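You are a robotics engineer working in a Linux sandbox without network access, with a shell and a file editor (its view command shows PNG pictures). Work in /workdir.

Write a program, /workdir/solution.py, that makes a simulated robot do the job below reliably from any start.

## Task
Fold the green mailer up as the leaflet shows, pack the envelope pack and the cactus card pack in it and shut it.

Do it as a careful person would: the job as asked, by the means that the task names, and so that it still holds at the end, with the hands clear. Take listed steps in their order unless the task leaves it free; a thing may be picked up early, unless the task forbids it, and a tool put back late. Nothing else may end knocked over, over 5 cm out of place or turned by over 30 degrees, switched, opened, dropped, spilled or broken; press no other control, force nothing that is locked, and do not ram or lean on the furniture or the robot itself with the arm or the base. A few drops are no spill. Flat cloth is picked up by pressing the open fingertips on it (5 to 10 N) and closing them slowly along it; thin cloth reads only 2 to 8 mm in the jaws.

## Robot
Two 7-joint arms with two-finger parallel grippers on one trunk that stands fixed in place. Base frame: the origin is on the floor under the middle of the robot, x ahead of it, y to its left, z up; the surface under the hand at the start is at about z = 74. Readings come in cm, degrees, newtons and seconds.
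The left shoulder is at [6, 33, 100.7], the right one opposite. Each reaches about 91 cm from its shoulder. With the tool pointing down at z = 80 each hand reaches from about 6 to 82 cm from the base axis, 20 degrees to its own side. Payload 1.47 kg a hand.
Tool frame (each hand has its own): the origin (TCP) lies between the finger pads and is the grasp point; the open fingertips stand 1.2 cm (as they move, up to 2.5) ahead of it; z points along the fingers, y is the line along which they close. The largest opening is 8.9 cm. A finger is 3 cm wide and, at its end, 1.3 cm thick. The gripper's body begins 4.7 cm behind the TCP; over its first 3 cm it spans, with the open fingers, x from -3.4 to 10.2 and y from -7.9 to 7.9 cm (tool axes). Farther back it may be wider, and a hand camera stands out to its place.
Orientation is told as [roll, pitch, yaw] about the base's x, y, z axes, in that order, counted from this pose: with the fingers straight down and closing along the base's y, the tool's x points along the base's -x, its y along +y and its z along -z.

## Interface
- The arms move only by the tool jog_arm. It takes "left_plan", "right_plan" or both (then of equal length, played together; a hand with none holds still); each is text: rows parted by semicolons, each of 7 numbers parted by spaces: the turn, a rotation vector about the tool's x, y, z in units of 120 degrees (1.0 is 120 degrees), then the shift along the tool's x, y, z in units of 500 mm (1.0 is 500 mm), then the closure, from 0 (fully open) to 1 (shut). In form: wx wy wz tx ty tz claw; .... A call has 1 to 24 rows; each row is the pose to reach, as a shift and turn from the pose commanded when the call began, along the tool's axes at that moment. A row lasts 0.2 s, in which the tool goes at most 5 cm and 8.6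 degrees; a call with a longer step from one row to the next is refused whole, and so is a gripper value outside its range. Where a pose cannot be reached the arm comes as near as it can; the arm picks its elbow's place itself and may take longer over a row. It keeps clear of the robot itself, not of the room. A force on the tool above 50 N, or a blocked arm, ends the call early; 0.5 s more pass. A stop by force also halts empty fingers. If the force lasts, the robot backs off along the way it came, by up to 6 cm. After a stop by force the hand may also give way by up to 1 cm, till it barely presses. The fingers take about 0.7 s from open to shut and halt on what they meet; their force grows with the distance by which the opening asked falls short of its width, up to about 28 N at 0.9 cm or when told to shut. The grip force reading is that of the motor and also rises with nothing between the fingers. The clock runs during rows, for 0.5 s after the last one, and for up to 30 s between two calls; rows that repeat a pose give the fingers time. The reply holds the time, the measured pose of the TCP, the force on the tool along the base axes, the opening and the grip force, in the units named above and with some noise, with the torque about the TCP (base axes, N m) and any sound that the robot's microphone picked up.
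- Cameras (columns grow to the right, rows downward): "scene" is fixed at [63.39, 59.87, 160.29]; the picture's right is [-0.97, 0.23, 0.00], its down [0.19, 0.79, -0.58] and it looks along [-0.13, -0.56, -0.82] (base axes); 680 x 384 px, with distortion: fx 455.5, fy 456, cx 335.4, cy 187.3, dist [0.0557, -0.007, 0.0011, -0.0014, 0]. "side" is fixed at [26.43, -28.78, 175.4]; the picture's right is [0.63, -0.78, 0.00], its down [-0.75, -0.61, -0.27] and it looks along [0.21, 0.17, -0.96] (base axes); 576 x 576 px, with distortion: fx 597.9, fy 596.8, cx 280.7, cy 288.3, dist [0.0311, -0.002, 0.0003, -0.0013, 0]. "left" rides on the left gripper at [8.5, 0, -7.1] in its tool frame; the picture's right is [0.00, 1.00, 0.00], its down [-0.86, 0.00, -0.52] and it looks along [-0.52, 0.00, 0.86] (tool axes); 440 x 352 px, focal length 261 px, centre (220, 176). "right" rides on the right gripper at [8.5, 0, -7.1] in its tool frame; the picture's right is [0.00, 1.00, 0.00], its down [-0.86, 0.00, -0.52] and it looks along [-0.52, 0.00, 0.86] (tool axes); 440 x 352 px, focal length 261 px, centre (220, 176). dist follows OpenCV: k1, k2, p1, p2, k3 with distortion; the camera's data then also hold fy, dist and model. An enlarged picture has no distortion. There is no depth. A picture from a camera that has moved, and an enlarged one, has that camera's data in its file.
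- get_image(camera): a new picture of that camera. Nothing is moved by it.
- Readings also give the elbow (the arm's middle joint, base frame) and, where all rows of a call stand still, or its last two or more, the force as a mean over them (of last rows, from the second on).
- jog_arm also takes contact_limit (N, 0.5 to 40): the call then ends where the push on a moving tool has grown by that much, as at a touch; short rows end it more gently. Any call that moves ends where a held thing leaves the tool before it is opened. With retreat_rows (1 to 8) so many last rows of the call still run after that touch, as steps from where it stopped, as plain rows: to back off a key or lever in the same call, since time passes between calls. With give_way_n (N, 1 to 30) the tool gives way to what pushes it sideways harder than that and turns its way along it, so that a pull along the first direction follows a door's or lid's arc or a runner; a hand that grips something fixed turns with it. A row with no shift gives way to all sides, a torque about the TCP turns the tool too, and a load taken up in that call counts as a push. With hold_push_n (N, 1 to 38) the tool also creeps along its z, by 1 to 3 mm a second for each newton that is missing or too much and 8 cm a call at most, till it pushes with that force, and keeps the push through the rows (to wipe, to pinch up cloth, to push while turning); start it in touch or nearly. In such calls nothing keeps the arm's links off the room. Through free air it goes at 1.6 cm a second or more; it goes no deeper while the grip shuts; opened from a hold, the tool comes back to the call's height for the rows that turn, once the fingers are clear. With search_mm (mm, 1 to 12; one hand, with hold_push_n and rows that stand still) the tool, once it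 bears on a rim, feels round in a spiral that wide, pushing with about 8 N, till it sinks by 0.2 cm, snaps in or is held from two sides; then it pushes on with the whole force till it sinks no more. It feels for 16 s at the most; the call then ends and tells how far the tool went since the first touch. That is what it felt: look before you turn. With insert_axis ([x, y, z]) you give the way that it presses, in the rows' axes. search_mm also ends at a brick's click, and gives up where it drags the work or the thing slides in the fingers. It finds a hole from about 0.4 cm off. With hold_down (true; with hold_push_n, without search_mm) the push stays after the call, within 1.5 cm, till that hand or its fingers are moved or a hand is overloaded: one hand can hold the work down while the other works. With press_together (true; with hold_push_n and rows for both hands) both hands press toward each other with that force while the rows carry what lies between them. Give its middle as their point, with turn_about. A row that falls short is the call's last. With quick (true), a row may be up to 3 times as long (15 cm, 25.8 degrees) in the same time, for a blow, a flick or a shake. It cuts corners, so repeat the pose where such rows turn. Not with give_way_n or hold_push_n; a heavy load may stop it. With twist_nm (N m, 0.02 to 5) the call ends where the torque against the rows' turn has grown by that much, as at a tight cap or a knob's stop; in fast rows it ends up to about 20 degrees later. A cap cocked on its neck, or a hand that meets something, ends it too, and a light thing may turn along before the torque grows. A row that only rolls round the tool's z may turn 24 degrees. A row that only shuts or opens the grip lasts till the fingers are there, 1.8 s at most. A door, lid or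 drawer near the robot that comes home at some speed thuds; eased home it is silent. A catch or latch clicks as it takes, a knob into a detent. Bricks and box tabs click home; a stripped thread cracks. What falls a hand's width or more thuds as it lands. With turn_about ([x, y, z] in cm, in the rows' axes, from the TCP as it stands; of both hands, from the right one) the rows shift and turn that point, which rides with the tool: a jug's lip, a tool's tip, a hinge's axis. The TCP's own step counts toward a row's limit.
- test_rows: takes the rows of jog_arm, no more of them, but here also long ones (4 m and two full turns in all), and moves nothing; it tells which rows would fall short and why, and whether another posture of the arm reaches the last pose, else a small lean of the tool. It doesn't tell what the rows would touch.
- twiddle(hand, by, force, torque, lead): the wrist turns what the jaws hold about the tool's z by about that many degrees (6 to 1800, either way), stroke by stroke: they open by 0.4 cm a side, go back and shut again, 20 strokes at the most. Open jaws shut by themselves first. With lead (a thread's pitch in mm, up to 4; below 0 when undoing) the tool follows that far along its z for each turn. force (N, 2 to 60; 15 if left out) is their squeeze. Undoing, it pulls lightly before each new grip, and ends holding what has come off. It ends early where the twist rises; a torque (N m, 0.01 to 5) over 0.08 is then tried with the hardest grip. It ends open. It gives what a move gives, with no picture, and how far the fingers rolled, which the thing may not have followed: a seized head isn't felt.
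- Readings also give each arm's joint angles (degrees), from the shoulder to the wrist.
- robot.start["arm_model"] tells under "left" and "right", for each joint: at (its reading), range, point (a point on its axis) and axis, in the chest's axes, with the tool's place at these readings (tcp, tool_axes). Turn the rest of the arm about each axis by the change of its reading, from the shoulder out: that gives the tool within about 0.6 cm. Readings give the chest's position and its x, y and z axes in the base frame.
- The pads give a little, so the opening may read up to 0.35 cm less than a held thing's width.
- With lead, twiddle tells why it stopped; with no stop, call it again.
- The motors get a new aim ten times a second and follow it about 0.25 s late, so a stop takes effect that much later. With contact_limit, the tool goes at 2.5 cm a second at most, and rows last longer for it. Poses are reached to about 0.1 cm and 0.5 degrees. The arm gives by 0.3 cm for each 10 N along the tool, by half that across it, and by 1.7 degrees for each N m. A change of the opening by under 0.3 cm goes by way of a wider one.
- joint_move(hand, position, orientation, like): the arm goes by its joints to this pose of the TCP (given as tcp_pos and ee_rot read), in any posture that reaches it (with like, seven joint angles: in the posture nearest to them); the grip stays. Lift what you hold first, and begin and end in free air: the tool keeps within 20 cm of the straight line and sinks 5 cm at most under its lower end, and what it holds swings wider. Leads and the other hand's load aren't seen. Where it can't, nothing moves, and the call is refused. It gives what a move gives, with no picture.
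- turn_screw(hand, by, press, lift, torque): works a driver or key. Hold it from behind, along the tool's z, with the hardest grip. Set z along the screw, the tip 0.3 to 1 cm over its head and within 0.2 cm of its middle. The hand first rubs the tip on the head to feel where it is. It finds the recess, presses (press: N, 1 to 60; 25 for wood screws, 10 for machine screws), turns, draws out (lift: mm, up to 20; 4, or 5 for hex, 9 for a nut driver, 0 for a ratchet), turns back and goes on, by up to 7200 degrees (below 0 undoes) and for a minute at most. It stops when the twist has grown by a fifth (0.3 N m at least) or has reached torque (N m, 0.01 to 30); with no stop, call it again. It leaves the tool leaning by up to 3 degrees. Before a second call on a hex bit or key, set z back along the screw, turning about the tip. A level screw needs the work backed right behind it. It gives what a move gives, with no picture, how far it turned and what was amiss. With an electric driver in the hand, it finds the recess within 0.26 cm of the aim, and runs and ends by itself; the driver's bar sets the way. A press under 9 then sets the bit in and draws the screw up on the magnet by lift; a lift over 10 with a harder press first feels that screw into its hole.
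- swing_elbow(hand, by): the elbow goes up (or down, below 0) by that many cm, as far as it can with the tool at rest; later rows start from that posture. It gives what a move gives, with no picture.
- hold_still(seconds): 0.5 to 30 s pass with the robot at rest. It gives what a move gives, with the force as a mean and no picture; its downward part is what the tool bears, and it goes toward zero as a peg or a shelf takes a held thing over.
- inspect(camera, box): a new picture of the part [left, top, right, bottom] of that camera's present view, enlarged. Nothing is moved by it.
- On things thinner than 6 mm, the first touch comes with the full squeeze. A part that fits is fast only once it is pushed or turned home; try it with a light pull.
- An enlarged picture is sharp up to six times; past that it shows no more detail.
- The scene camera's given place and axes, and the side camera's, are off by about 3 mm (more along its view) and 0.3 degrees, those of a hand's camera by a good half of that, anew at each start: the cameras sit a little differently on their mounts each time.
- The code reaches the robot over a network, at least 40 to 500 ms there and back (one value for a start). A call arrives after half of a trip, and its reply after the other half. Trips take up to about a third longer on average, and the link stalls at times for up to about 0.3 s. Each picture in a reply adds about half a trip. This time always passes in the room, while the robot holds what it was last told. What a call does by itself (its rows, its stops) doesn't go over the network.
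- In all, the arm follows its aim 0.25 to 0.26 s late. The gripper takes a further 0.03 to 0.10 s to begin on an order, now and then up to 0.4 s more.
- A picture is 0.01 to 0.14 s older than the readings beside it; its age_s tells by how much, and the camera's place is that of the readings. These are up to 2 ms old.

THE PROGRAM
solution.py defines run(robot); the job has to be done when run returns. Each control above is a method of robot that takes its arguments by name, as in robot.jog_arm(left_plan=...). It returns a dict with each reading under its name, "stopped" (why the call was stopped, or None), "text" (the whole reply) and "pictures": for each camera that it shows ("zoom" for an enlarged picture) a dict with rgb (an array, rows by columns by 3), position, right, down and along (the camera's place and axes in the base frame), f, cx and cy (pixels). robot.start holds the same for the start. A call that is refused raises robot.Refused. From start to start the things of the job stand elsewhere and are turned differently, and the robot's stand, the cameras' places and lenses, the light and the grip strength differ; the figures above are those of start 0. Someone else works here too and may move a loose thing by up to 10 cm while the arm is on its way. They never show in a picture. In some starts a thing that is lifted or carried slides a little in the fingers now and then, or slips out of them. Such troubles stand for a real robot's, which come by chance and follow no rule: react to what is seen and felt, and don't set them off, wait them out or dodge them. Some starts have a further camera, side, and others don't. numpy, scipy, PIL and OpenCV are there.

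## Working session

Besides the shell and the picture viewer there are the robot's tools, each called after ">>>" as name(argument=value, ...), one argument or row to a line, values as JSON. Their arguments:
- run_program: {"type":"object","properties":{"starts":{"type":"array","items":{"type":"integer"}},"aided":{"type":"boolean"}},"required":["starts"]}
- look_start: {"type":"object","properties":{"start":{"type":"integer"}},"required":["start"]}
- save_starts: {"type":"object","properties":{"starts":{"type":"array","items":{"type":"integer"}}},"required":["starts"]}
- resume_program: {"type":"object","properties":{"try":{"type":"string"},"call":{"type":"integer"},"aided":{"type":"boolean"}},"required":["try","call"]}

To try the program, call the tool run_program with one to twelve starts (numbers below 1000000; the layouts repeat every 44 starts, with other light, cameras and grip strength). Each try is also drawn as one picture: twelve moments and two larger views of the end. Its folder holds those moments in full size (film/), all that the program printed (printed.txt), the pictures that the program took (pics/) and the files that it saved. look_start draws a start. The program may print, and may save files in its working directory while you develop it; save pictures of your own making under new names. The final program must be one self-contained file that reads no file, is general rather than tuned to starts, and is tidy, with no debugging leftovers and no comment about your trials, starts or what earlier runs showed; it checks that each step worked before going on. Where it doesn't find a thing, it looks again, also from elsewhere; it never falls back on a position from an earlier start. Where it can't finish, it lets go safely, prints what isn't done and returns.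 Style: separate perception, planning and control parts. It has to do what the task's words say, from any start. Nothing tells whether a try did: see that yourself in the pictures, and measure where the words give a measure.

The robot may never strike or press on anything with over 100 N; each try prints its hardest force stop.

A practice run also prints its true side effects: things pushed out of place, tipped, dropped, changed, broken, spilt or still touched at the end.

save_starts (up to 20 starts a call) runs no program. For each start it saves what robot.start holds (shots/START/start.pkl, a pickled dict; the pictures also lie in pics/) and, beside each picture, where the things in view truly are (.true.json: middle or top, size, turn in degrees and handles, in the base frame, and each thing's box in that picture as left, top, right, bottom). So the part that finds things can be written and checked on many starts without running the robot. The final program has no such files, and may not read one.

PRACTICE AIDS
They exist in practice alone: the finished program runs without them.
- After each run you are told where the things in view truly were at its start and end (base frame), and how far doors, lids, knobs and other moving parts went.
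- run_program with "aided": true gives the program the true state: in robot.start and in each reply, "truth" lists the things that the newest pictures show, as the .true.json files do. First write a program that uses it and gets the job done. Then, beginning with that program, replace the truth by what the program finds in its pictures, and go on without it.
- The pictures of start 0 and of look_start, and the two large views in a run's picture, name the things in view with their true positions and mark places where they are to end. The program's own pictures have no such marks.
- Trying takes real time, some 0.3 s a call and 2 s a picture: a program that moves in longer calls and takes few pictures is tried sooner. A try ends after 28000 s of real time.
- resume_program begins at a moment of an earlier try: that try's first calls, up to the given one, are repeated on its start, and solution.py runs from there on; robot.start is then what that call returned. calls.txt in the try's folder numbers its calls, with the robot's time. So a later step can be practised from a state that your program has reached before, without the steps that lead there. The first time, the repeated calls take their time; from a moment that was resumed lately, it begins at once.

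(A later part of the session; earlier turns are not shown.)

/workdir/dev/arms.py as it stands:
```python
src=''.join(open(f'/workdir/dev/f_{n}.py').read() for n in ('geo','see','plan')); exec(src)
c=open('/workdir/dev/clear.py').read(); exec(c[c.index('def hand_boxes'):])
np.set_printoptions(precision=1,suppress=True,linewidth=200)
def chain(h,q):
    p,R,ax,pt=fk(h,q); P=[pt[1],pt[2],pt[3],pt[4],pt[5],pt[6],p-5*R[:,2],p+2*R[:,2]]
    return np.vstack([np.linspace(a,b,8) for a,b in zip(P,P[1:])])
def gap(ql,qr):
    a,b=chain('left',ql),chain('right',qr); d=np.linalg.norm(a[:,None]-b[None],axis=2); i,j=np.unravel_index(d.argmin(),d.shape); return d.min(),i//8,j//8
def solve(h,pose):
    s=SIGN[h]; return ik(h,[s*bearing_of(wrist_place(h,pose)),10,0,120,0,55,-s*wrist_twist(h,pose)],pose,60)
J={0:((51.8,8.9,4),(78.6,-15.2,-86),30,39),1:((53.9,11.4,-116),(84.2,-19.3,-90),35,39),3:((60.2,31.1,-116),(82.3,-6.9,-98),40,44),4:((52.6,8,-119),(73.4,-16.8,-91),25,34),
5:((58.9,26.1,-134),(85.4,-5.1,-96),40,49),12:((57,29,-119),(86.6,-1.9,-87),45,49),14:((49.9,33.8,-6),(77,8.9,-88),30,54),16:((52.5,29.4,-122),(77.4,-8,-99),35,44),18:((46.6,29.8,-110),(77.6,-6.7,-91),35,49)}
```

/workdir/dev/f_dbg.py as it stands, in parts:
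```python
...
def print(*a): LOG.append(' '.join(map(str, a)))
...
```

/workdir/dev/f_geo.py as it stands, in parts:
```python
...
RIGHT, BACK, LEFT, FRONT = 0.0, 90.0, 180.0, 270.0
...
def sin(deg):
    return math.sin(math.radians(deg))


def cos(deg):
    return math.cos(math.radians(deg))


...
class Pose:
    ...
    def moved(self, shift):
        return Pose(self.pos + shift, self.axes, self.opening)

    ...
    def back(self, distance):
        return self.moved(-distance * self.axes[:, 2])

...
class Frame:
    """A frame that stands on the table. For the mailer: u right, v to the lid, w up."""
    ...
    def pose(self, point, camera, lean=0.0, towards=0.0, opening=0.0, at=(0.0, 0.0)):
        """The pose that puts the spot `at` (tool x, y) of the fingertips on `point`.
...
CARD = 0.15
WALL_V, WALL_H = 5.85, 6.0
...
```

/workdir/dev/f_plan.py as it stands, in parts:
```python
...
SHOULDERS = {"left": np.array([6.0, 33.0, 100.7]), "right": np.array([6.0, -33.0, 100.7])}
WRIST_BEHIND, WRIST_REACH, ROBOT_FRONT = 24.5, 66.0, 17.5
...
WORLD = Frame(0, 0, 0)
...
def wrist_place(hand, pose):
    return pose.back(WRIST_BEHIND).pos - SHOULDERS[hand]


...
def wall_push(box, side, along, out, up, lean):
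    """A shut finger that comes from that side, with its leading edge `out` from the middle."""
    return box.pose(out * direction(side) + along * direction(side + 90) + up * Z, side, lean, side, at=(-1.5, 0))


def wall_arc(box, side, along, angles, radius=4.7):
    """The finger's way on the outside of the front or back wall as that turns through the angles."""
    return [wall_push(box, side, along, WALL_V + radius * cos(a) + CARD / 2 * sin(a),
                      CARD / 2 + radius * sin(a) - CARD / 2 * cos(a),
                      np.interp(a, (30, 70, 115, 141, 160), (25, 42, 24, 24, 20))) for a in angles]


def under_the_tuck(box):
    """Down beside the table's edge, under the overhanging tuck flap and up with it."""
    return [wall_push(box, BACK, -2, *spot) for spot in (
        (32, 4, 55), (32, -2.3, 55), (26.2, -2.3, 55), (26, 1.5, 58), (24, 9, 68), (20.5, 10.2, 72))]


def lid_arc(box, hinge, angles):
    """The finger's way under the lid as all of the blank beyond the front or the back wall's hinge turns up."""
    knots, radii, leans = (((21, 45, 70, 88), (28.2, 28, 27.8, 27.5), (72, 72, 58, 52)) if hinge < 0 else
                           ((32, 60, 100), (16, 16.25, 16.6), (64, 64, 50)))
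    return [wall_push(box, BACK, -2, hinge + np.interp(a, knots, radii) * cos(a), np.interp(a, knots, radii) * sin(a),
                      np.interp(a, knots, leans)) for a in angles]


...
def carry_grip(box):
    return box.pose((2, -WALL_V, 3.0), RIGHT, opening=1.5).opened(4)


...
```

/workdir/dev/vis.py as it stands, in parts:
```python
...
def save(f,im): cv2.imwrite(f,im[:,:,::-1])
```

```bash
cd /workdir && sed -n '/#### 10/,$p' runs/047_start0/log.txt | cut -c1-140 | tail -24; ls runs/047_start0/pics | grep png | tr '\n' ' '; ls v | head -40 | tr '\n' ' '; ls runs/00[234]*/pics | grep zoom.png | head
```

```text
348 712s shut_lid:1272 L(-7.1,8.0,13.6)w0.2 
351 718s shut_lid:1274 R(5.4,12.9,20.5)w0.0 
352 721s shut_lid:1275 L(-7.1,8.1,13.4)w0.6F(1,-4,-0) R(5.6,9.8,18.2)w0.0F(0,5,4) GM(47.5,6.2,74.1|-110) EP(47.2,6.5,75.0|-20) CCP(47.1,6.5,
353 724s shut_lid:1276 L(-7.2,8.1,13.5)w0.3F(-2,-1,3) R(14.6,7.8,24.7)w0.0 GM(49.3,3.7,74.2|-93/1) EP(49.0,3.5,75.1|3/1) CCP(49.3,3.5,76.8|8
354 727s shut_lid:1277 R(12.0,13.6,12.2)w4.4 
355 731s shut_lid:1277 L(-7.2,8.6,13.5)w0.2F(0,1,2) R(5.9,8.5,13.2)w0.6F(-1,-2,2) GM(49.1,3.4,74.9|-91/6) EP(48.9,3.1,75.8|6/6) CCP(49.4,3.1
356 732s shut_lid:1278 L(-7.2,8.0,13.2)w3.0 GM(49.5,3.3,74.3|-92/2) EP(49.2,3.1,75.2|5/2) CCP(49.6,3.1,76.9|10/2) lid=-6 
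357 734s shut_lid:1279 L(-17.1,8.5,17.5)w4.0 R(5.7,8.3,13.2)w0.6F(0,0,3) 
358 736s shut_lid:1280 L(-12.3,12.4,12.1)w4.4 R(5.6,8.3,13.3)w0.6F(-0,-1,3) 
359 740s shut_lid:1280 L(-5.6,8.1,13.1)w0.6 R(5.6,8.2,13.3)w0.6F(-0,-1,4) llw=172 
360 744s shut_lid:1292 L(-5.6,1.3,11.1)w0.6F(1,2,1) R(5.6,1.1,11.1)w0.6F(-0,-2,4) lid=50 
361 745s shut_lid:1293 R(5.8,1.6,11.5)w2.0 
362 747s shut_lid:1294 R(16.0,-1.0,13.8)w2.0 GM(49.9,3.2,74.1|-89) EP(49.6,3.0,75.0|8) CCP(49.9,3.0,76.7|13) rlw=103 
366 760s shut_lid:1297 L(-5.4,-0.5,8.5)w0.6F(0,2,1) R(-1.9,-6.4,7.8)w0.0 GM(50.7,3.6,74.1|-81) EP(50.5,3.4,75.0|17) CCP(50.8,3.4,76.7|22) li
367 763s shut_lid:1299 R(0.0,-2.6,10.6)w0.0F(2,1,3) 
368 764s shut_lid:1300 L(-5.2,-0.2,9.2)w2.1F(-1,-0,-4) R(0.2,-2.7,10.5)w0.0F(2,-1,2) 
369 767s shut_lid:1301 L(-14.2,-1.7,10.4)w2.0 GM(50.4,5.4,74.1|-82) EP(50.3,5.4,75.0|15) CCP(50.6,5.4,76.7|20) llw=103 
370 770s shut_lid:1302 R(1.8,-3.6,7.4)w0.0 lid=92 tf=86 
371 772s shut_lid:1303 R(1.8,-3.6,6.3)w0.0q153,-37,-114,128,-75,26,-131 lid=97 tf=82 stopped in row 7 (right hand): the force on the tool ch
374 790s shut_lid:1304 R(1.8,-3.5,6.4)w0.0F(1,0,5) 
375 792s shut_lid:1305 R(1.9,-3.6,16.2)w0.0 
  * fit call 383 v2 s2 err(-0.31,0.03|0.2) q0.056 lid 97/97 
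#### 11 end call 387 t=814
The mailer is folded, packed and shut.
000_left.png 000_right.png 000_scene.png 000_side.png 006_left.png 007_right.png 014_right.png 029_right.png 046_left.png 062_left.png 113_left.png 129_left.png 142_left.png 181_left.png 182_right.png 206_left.png 207_right.png 224_left.png 225_right.png 252_left.png 253_right.png 279_left.png 281_right.png 323_left.png 351_left.png 353_right.png 358_right.png 372_right.png 387_left.png 388_right.png 431_left.png 432_right.png a.png b.png 001_zoom.png
002_zoom.png
003_zoom.png
004_zoom.png
005_zoom.png
006_zoom.png
001_zoom.png
002_zoom.png
003_zoom.png
004_zoom.png
```

```bash
cd /workdir && python3 - <<'E'
from PIL import Image
ims=[Image.open(f'runs/047_start0/pics/{n}.png').convert('RGB') for n in ('387_left','388_right','431_left','432_right')]
W=Image.new('RGB',(880+576,704))
for i,m in enumerate(ims): W.paste(m,(440*(i%2),352*(i//2)))
import glob
z=Image.open('runs/047_start0/pics/006_left.png').convert('RGB')
z=Image.open('start0/pics/000_side.png').convert('RGB')
z=Image.open('shots/0/pics/000_side.png').convert('RGB').crop((280,0,576,290)).resize((576,564),Image.LANCZOS)
W.paste(z,(880,0)); W.save('v/a.png')
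E
```

```text
(no output)
```

View /workdir/v/a.png

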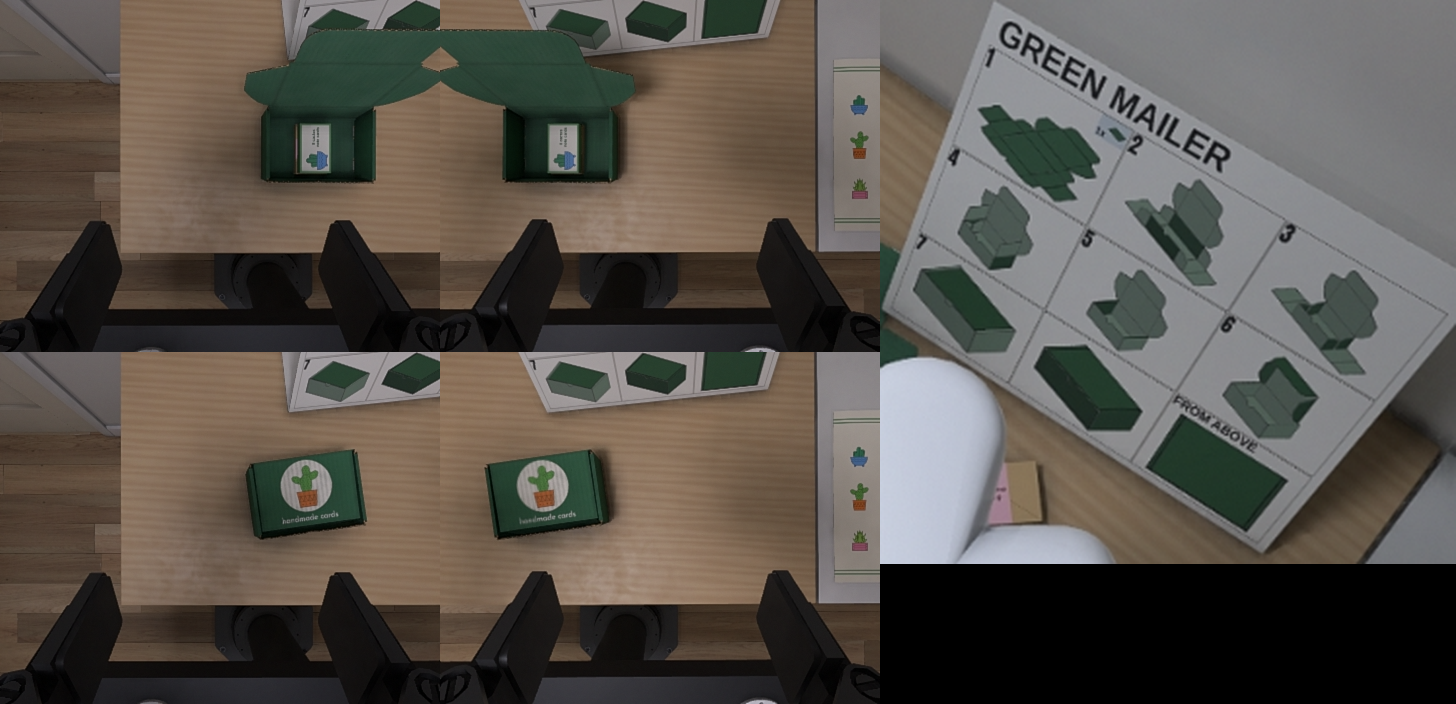

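```bash
cd /workdir
grep -n -i "left the tool\|slip\|thud" runs/0[2-4]*/log.txt runs/0[2-4]*/printed.txt 2>/dev/null | grep -v "slide:\|drag" | cut -c1-230 | head -12; grep -n -i -B6 -A3 "left the tool" runs/037_start10/log.txt | cut -c1-200 | tail -24
```

```text
runs/046_start2/log.txt:112:214 411s raise_bac:1098 R(1.8,-6.5,2.1)w6.0q28,35,28,118,34,5,109 fw=30 stopped in row 3 (right hand): the held thing left the tool; the commanded pose is now the measured one
runs/046_start2/log.txt:183:357 713s roll:1212 L(-9.6,3.4,2.9)w3.0q37,16,-12,146,3,-9,6 GM(49.2,3.4,74.1|-89) lbe=76 stopped in row 1 (right hand): the held thing left the tool; the commanded pose is now the measured one
runs/047_start0/log.txt:79:127 267s raise_bac:1107 R(1.7,-6.7,1.8)w6.0q40,26,7,123,68,20,73 fw=24 stopped in row 3 (right hand): the held thing left the tool; the commanded pose is now the measured one
runs/047_start0/log.txt:90:139 308s raise_bac:1115 R(2.0,-3.2,3.6)w6.0F(3,-1,3)q44,27,6,118,62,19,82 stopped in row 3 (right hand): the held thing left the tool; the commanded pose is now the measured one
runs/047_start1/log.txt:221:323 919s raise_bac:1107 R(2.0,-6.9,2.2)w6.0q16,32,29,119,41,14,90 fw=24 stopped in row 3 (right hand): the held thing left the tool; the commanded pose is now the measured one
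runs/047_start1/log.txt:232:336 964s raise_bac:1115 R(2.0,-3.5,3.2)w6.0q22,33,26,115,39,16,96 stopped in row 3 (right hand): the held thing left the tool; the commanded pose is now the measured one
runs/047_start1/log.txt:311:488 1272s roll:1221 R(8.9,-1.5,2.3)w3.0q88,27,-48,134,28,17,19 liw=85 stopped in row 1 (left hand): the held thing left the tool; the commanded pose is now the measured one
runs/047_start7/log.txt:60:103 195s raise_bac:1107 R(2.0,-7.1,1.9)w6.0q22,37,26,112,35,16,97 fw=28 stopped in row 3 (right hand): the held thing left the tool; the commanded pose is now the measured one
runs/047_start7/log.txt:132:247 492s latch:1230 R(8.7,-1.0,4.0)w1.0q96,27,-57,134,32,21,15 GM(49.3,2.8,74.8|-90/6) riw=99 rwt=76 stopped in row 3 (right hand): the held thing left the tool; the commanded pose is now the measured o
```

```bash
cd /workdir && ls runs/037_start10; grep -n -i "pack\|EP\|ccp\|held" runs/037_start10/*.txt | cut -c1-260 | head -20; sed -n '/#### 7/,/#### 9/p' runs/047_start7/log.txt | cut -c1-175 | grep -v "was asked"
```

```text
calls.txt
film
film.png
log.txt
pics
printed.txt
solution.py
runs/037_start10/log.txt:2:pack t=187 R[0.  0.  0.4] F[ 0.5 -0.6  0.7] w5.4 [40.0, 15.3, 74.1] 0.0 0 lid=-6 rfe=-15 bw=75 fw=90  
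runs/037_start10/log.txt:5:pack t=204 R[-0.1 -0.   0.4] F[-1.2 -1.1  2.2] w5.7  
#### 7 rolling the right wall call 217 t=436
222 446s take_wall:1156 R(4.5,-5.7,3.0)w3.9 
223 448s take_wall:1157 R(4.5,-5.7,2.9)w0.2 
226 454s take_wall:1156 L(-9.8,3.5,4.2)w3.9 
227 455s take_wall:1157 L(-10.0,3.6,4.1)w0.2 
228 457s roll_righ:1191 L(-10.0,2.1,3.0)w0.2 bw=87 
232 462s roll_righ:1193 L(-9.9,2.1,2.9)w0.2F(-1,-3,8) R(4.5,-5.9,3.1)w4.0 
233 464s roll_righ:1193 L(-9.9,2.3,2.9)w0.2F(-0,-2,7) R(7.6,-6.1,9.2)w4.0 
237 473s roll:1208 L(-10.2,2.2,2.5)w0.2F(0,1,6) GM(50.0,3.6,77.8|-91/24) fw=87 low=24 
238 476s roll:1209 L(-10.2,2.1,2.5)w0.2F(-1,0,5) R(12.2,-1.3,10.9)w4.2F(2,1,2) row=24 riw=6 rwt=108 
239 479s roll:1212 L(-10.1,2.3,3.1)w0.3F(-5,3,6) R(11.5,-1.2,5.6)w4.3F(3,-1,0) GM(49.8,2.9,74.7|-92/4) row=30 bw=84 low=10 
240 481s roll:1214 L(-9.7,2.2,3.1)w0.2F(-0,-1,6) R(8.5,-0.9,6.0)w4.6 GM(49.7,3.1,74.1|-93) rbe=89 row=85 riw=2 rwt=63 rfe=89 lbe=77 
241 483s roll:1217 L(-9.7,2.0,3.1)w0.2F(-0,-3,7) R(7.8,-0.8,5.5)w4.0F(-0,0,3) row=89 riw=16 rwt=78 rfe=96 
242 485s roll:1217 L(-9.7,2.2,3.1)w0.2F(0,-1,7) R(7.8,-1.0,4.0)w3.6 riw=46 rwt=85 rfe=89 fw=84 
243 486s roll:1217 L(-9.8,2.2,3.1)w0.2F(-0,-1,7) R(8.2,-1.2,2.6)w2.4 riw=71 rwt=88 
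244 487s roll:1220 L(-9.8,2.2,3.1)w0.2F(-1,-0,6) R(8.4,-1.2,2.5)w1.6F(-2,2,0) riw=74 rwt=93 
245 489s roll:1221 L(-9.7,2.9,3.0)w3.0 GM(49.6,2.9,74.1|-90) 
246 490s roll:1221 L(-10.8,-0.5,8.9)w3.0 lbe=74 
247 492s latch:1230 R(8.7,-1.0,4.0)w1.0q96,27,-57,134,32,21,15 GM(49.3,2.8,74.8|-90/6) riw=99 rwt=76 stopped in row 3 (right hand): the held thing left the tool; the commanded
248 493s latch:1230 R(8.6,-0.9,4.0)w1.0 
249 495s latch:1231 R(8.8,-0.9,3.9)w0.6 riw=107 rwt=73 
250 499s latch:1232 R(8.9,-1.2,2.5)w0.6F(-0,-3,14) GM(49.6,3.1,74.1|-90) riw=92 rwt=89 heard: click, click
251 501s latch:1234 R(8.9,-1.2,2.5)w1.0 
252 502s latch:1236 R(8.9,-1.5,2.1)w1.0 
253 503s latch:1237 R(8.8,-1.5,2.1)w0.7 
#### 8 rolling the left wall call 253 t=503
  * fit call 257 v1 s2 err(-0.04,-0.18|-0.3) q0.000 back 85/86 lid -7/-8 
260 514s roll:1208 R(8.9,-1.4,2.2)w0.7 GM(49.6,2.0,78.0|-90/25) 
261 517s roll:1209 L(-12.1,-1.9,10.8)w4.2 lbe=82 low=45 lfe=82 
262 520s roll:1212 L(-10.8,-1.9,5.8)w4.2 R(8.9,-1.4,2.1)w0.7F(2,-0,4) GM(49.5,2.9,74.1|-90) lbe=90 low=90 lwt=4 lfe=90 liw=3 
263 522s roll:1214 L(-8.1,-1.8,6.1)w4.6F(-3,0,2) R(8.8,-1.3,2.1)w0.7F(2,-0,3) lbe=101 lwt=45 lfe=102 liw=11 
264 524s roll:1217 L(-7.5,-2.0,5.2)w4.0F(-2,-0,2) R(8.8,-1.3,2.1)w0.7F(2,-0,3) lbe=90 lwt=85 lfe=90 
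265 526s roll:1217 L(-7.4,-1.8,4.1)w3.6F(-2,-0,1) R(8.8,-1.3,2.1)w0.7F(3,0,4) lwt=93 liw=34 
266 527s roll:1217 L(-8.0,-1.9,2.6)w2.4F(-0,-0,3) R(8.8,-1.3,2.1)w0.7F(2,0,3) liw=62 
267 528s roll:1220 L(-8.3,-1.8,2.6)w1.6F(-3,1,-1) R(8.8,-1.3,2.1)w0.7F(3,0,4) liw=74 
268 530s roll:1221 R(8.6,-1.1,2.1)w3.1 lwt=89 liw=80 
269 531s roll:1221 R(8.5,-3.1,8.8)w3.1 
270 532s latch:1230 L(-8.4,-1.6,3.9)w1.1 GM(49.2,2.7,74.8|-91/5) lwt=78 liw=95 
271 533s latch:1231 L(-8.8,-1.6,4.0)w0.7 lwt=74 liw=106 
272 538s latch:1232 L(-8.9,-1.9,2.6)w0.7F(-2,-4,16) GM(49.6,2.6,74.1|-90) lwt=88 liw=92 heard: click, click
273 539s latch:1234 L(-8.9,-1.9,2.6)w0.9 
274 540s latch:1236 L(-8.9,-1.9,2.3)w0.9 
275 541s latch:1237 L(-8.9,-2.0,2.3)w0.7 
276 542s roll_left:1200 L(-9.0,-2.0,2.3)w3.0 
277 543s roll_left:1200 L(-9.0,-4.4,10.1)w3.0 
  * fit call 285 v2 s2 err(-0.23,-0.07|-0.3) q0.000 back 81/84 lid -5/-8 
#### 9 packing call 285 t=555
```

```bash
cd /workdir && cat > /tmp/t2.py <<'E'
exec(open('/workdir/dev/arms.py').read())
q,e,_=None,None,None
for d in (68,69,70,71,72,73):
    p=WORLD.pose((0,0,0),90,55,90); p=p.moved(SHOULDERS['left']+d*np.array([.68,.68,-.27])/np.linalg.norm([.68,.68,-.27])-p.back(WRIST_BEHIND).pos); r=solve('left',p); print(d,'err %.1f j4 %.0f'%(r[1],r[0][3]),end='; ')
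print()
def poses(B):
    L=under_the_tuck(B)+lid_arc(B,-WALL_V,(28,56,88))+lid_arc(B,WALL_V,(32,100))+wall_arc(B,BACK,-2,(95,141))+[wall_push(B,BACK,-2,22,10,42),B.pose((9.5,2.0,CARD+.8),FRONT,9,FRONT,8.9),carry_grip(B)]
    R=[B.pose((2,-8.3,CARD),FRONT,32,FRONT,6.0,at=(1.5,0)),B.pose((2,-4.2,CARD),FRONT,32,FRONT,6.0,at=(1.5,0)),wall_push(B,FRONT,-6,14,1.6,25)]+wall_arc(B,FRONT,-6,(30,70,115,161))
    return L,R
for e,Lf in ((45,54),(45,44),(45,34),(35,54),(25,54),(25,34),(35,39)):
    o='e%d L%d'%(e,Lf)
    for yaw in (-10,0,10,20):
        B=Frame(max(e+10,39.5),Lf-23.6*cos(yaw)-2*sin(yaw),yaw); L,R=poses(B)
        rl=[np.linalg.norm(wrist_place('left',p)) for p in L]; rr=[np.linalg.norm(wrist_place('right',p)) for p in R]
        o+=' | %d: L%.0f(%d) R%.0f(%d) tw %.0f %.0f'%(yaw,max(rl),np.argmax(rl),max(rr),np.argmax(rr),max(abs(solve('left',p)[0][6]) for p in L[-2:]),max(abs(solve('right',p)[0][6]) for p in R[::3]))
    print(o)
E
python3 /tmp/t2.py
```

```text
68 err 0.0 j4 61; 69 err 0.0 j4 55; 70 err 0.0 j4 48; 71 err 0.0 j4 39; 72 err 0.2 j4 25; 73 err 0.9 j4 24; 
e45 L54 | -10: L81(1) R67(1) tw 88 146 | 0: L75(1) R69(1) tw 79 132 | 10: L68(1) R72(1) tw 71 119 | 20: L62(1) R75(1) tw 64 109
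e45 L44 | -10: L75(1) R61(1) tw 79 136 | 0: L68(1) R63(1) tw 70 121 | 10: L61(1) R65(1) tw 62 108 | 20: L60(14) R69(1) tw 55 98
e45 L34 | -10: L70(1) R55(1) tw 72 122 | 0: L63(14) R57(1) tw 63 107 | 10: L63(14) R60(1) tw 55 96 | 20: L62(14) R64(1) tw 47 86
e35 L54 | -10: L74(1) R62(6) tw 83 151 | 0: L68(1) R62(1) tw 75 137 | 10: L62(1) R64(1) tw 67 123 | 20: L57(1) R68(1) tw 61 112
e25 L54 | -10: L70(1) R59(6) tw 80 153 | 0: L65(1) R58(1) tw 72 142 | 10: L60(1) R61(1) tw 65 127 | 20: L55(1) R64(1) tw 59 114
e25 L34 | -10: L57(1) R42(1) tw 61 128 | 0: L50(1) R44(1) tw 53 108 | 10: L49(14) R47(1) tw 48 95 | 20: L48(14) R50(1) tw 56 86
e35 L39 | -10: L64(1) R50(1) tw 69 135 | 0: L57(1) R52(1) tw 61 117 | 10: L52(14) R54(1) tw 53 103 | 20: L51(14) R58(1) tw 47 93
```

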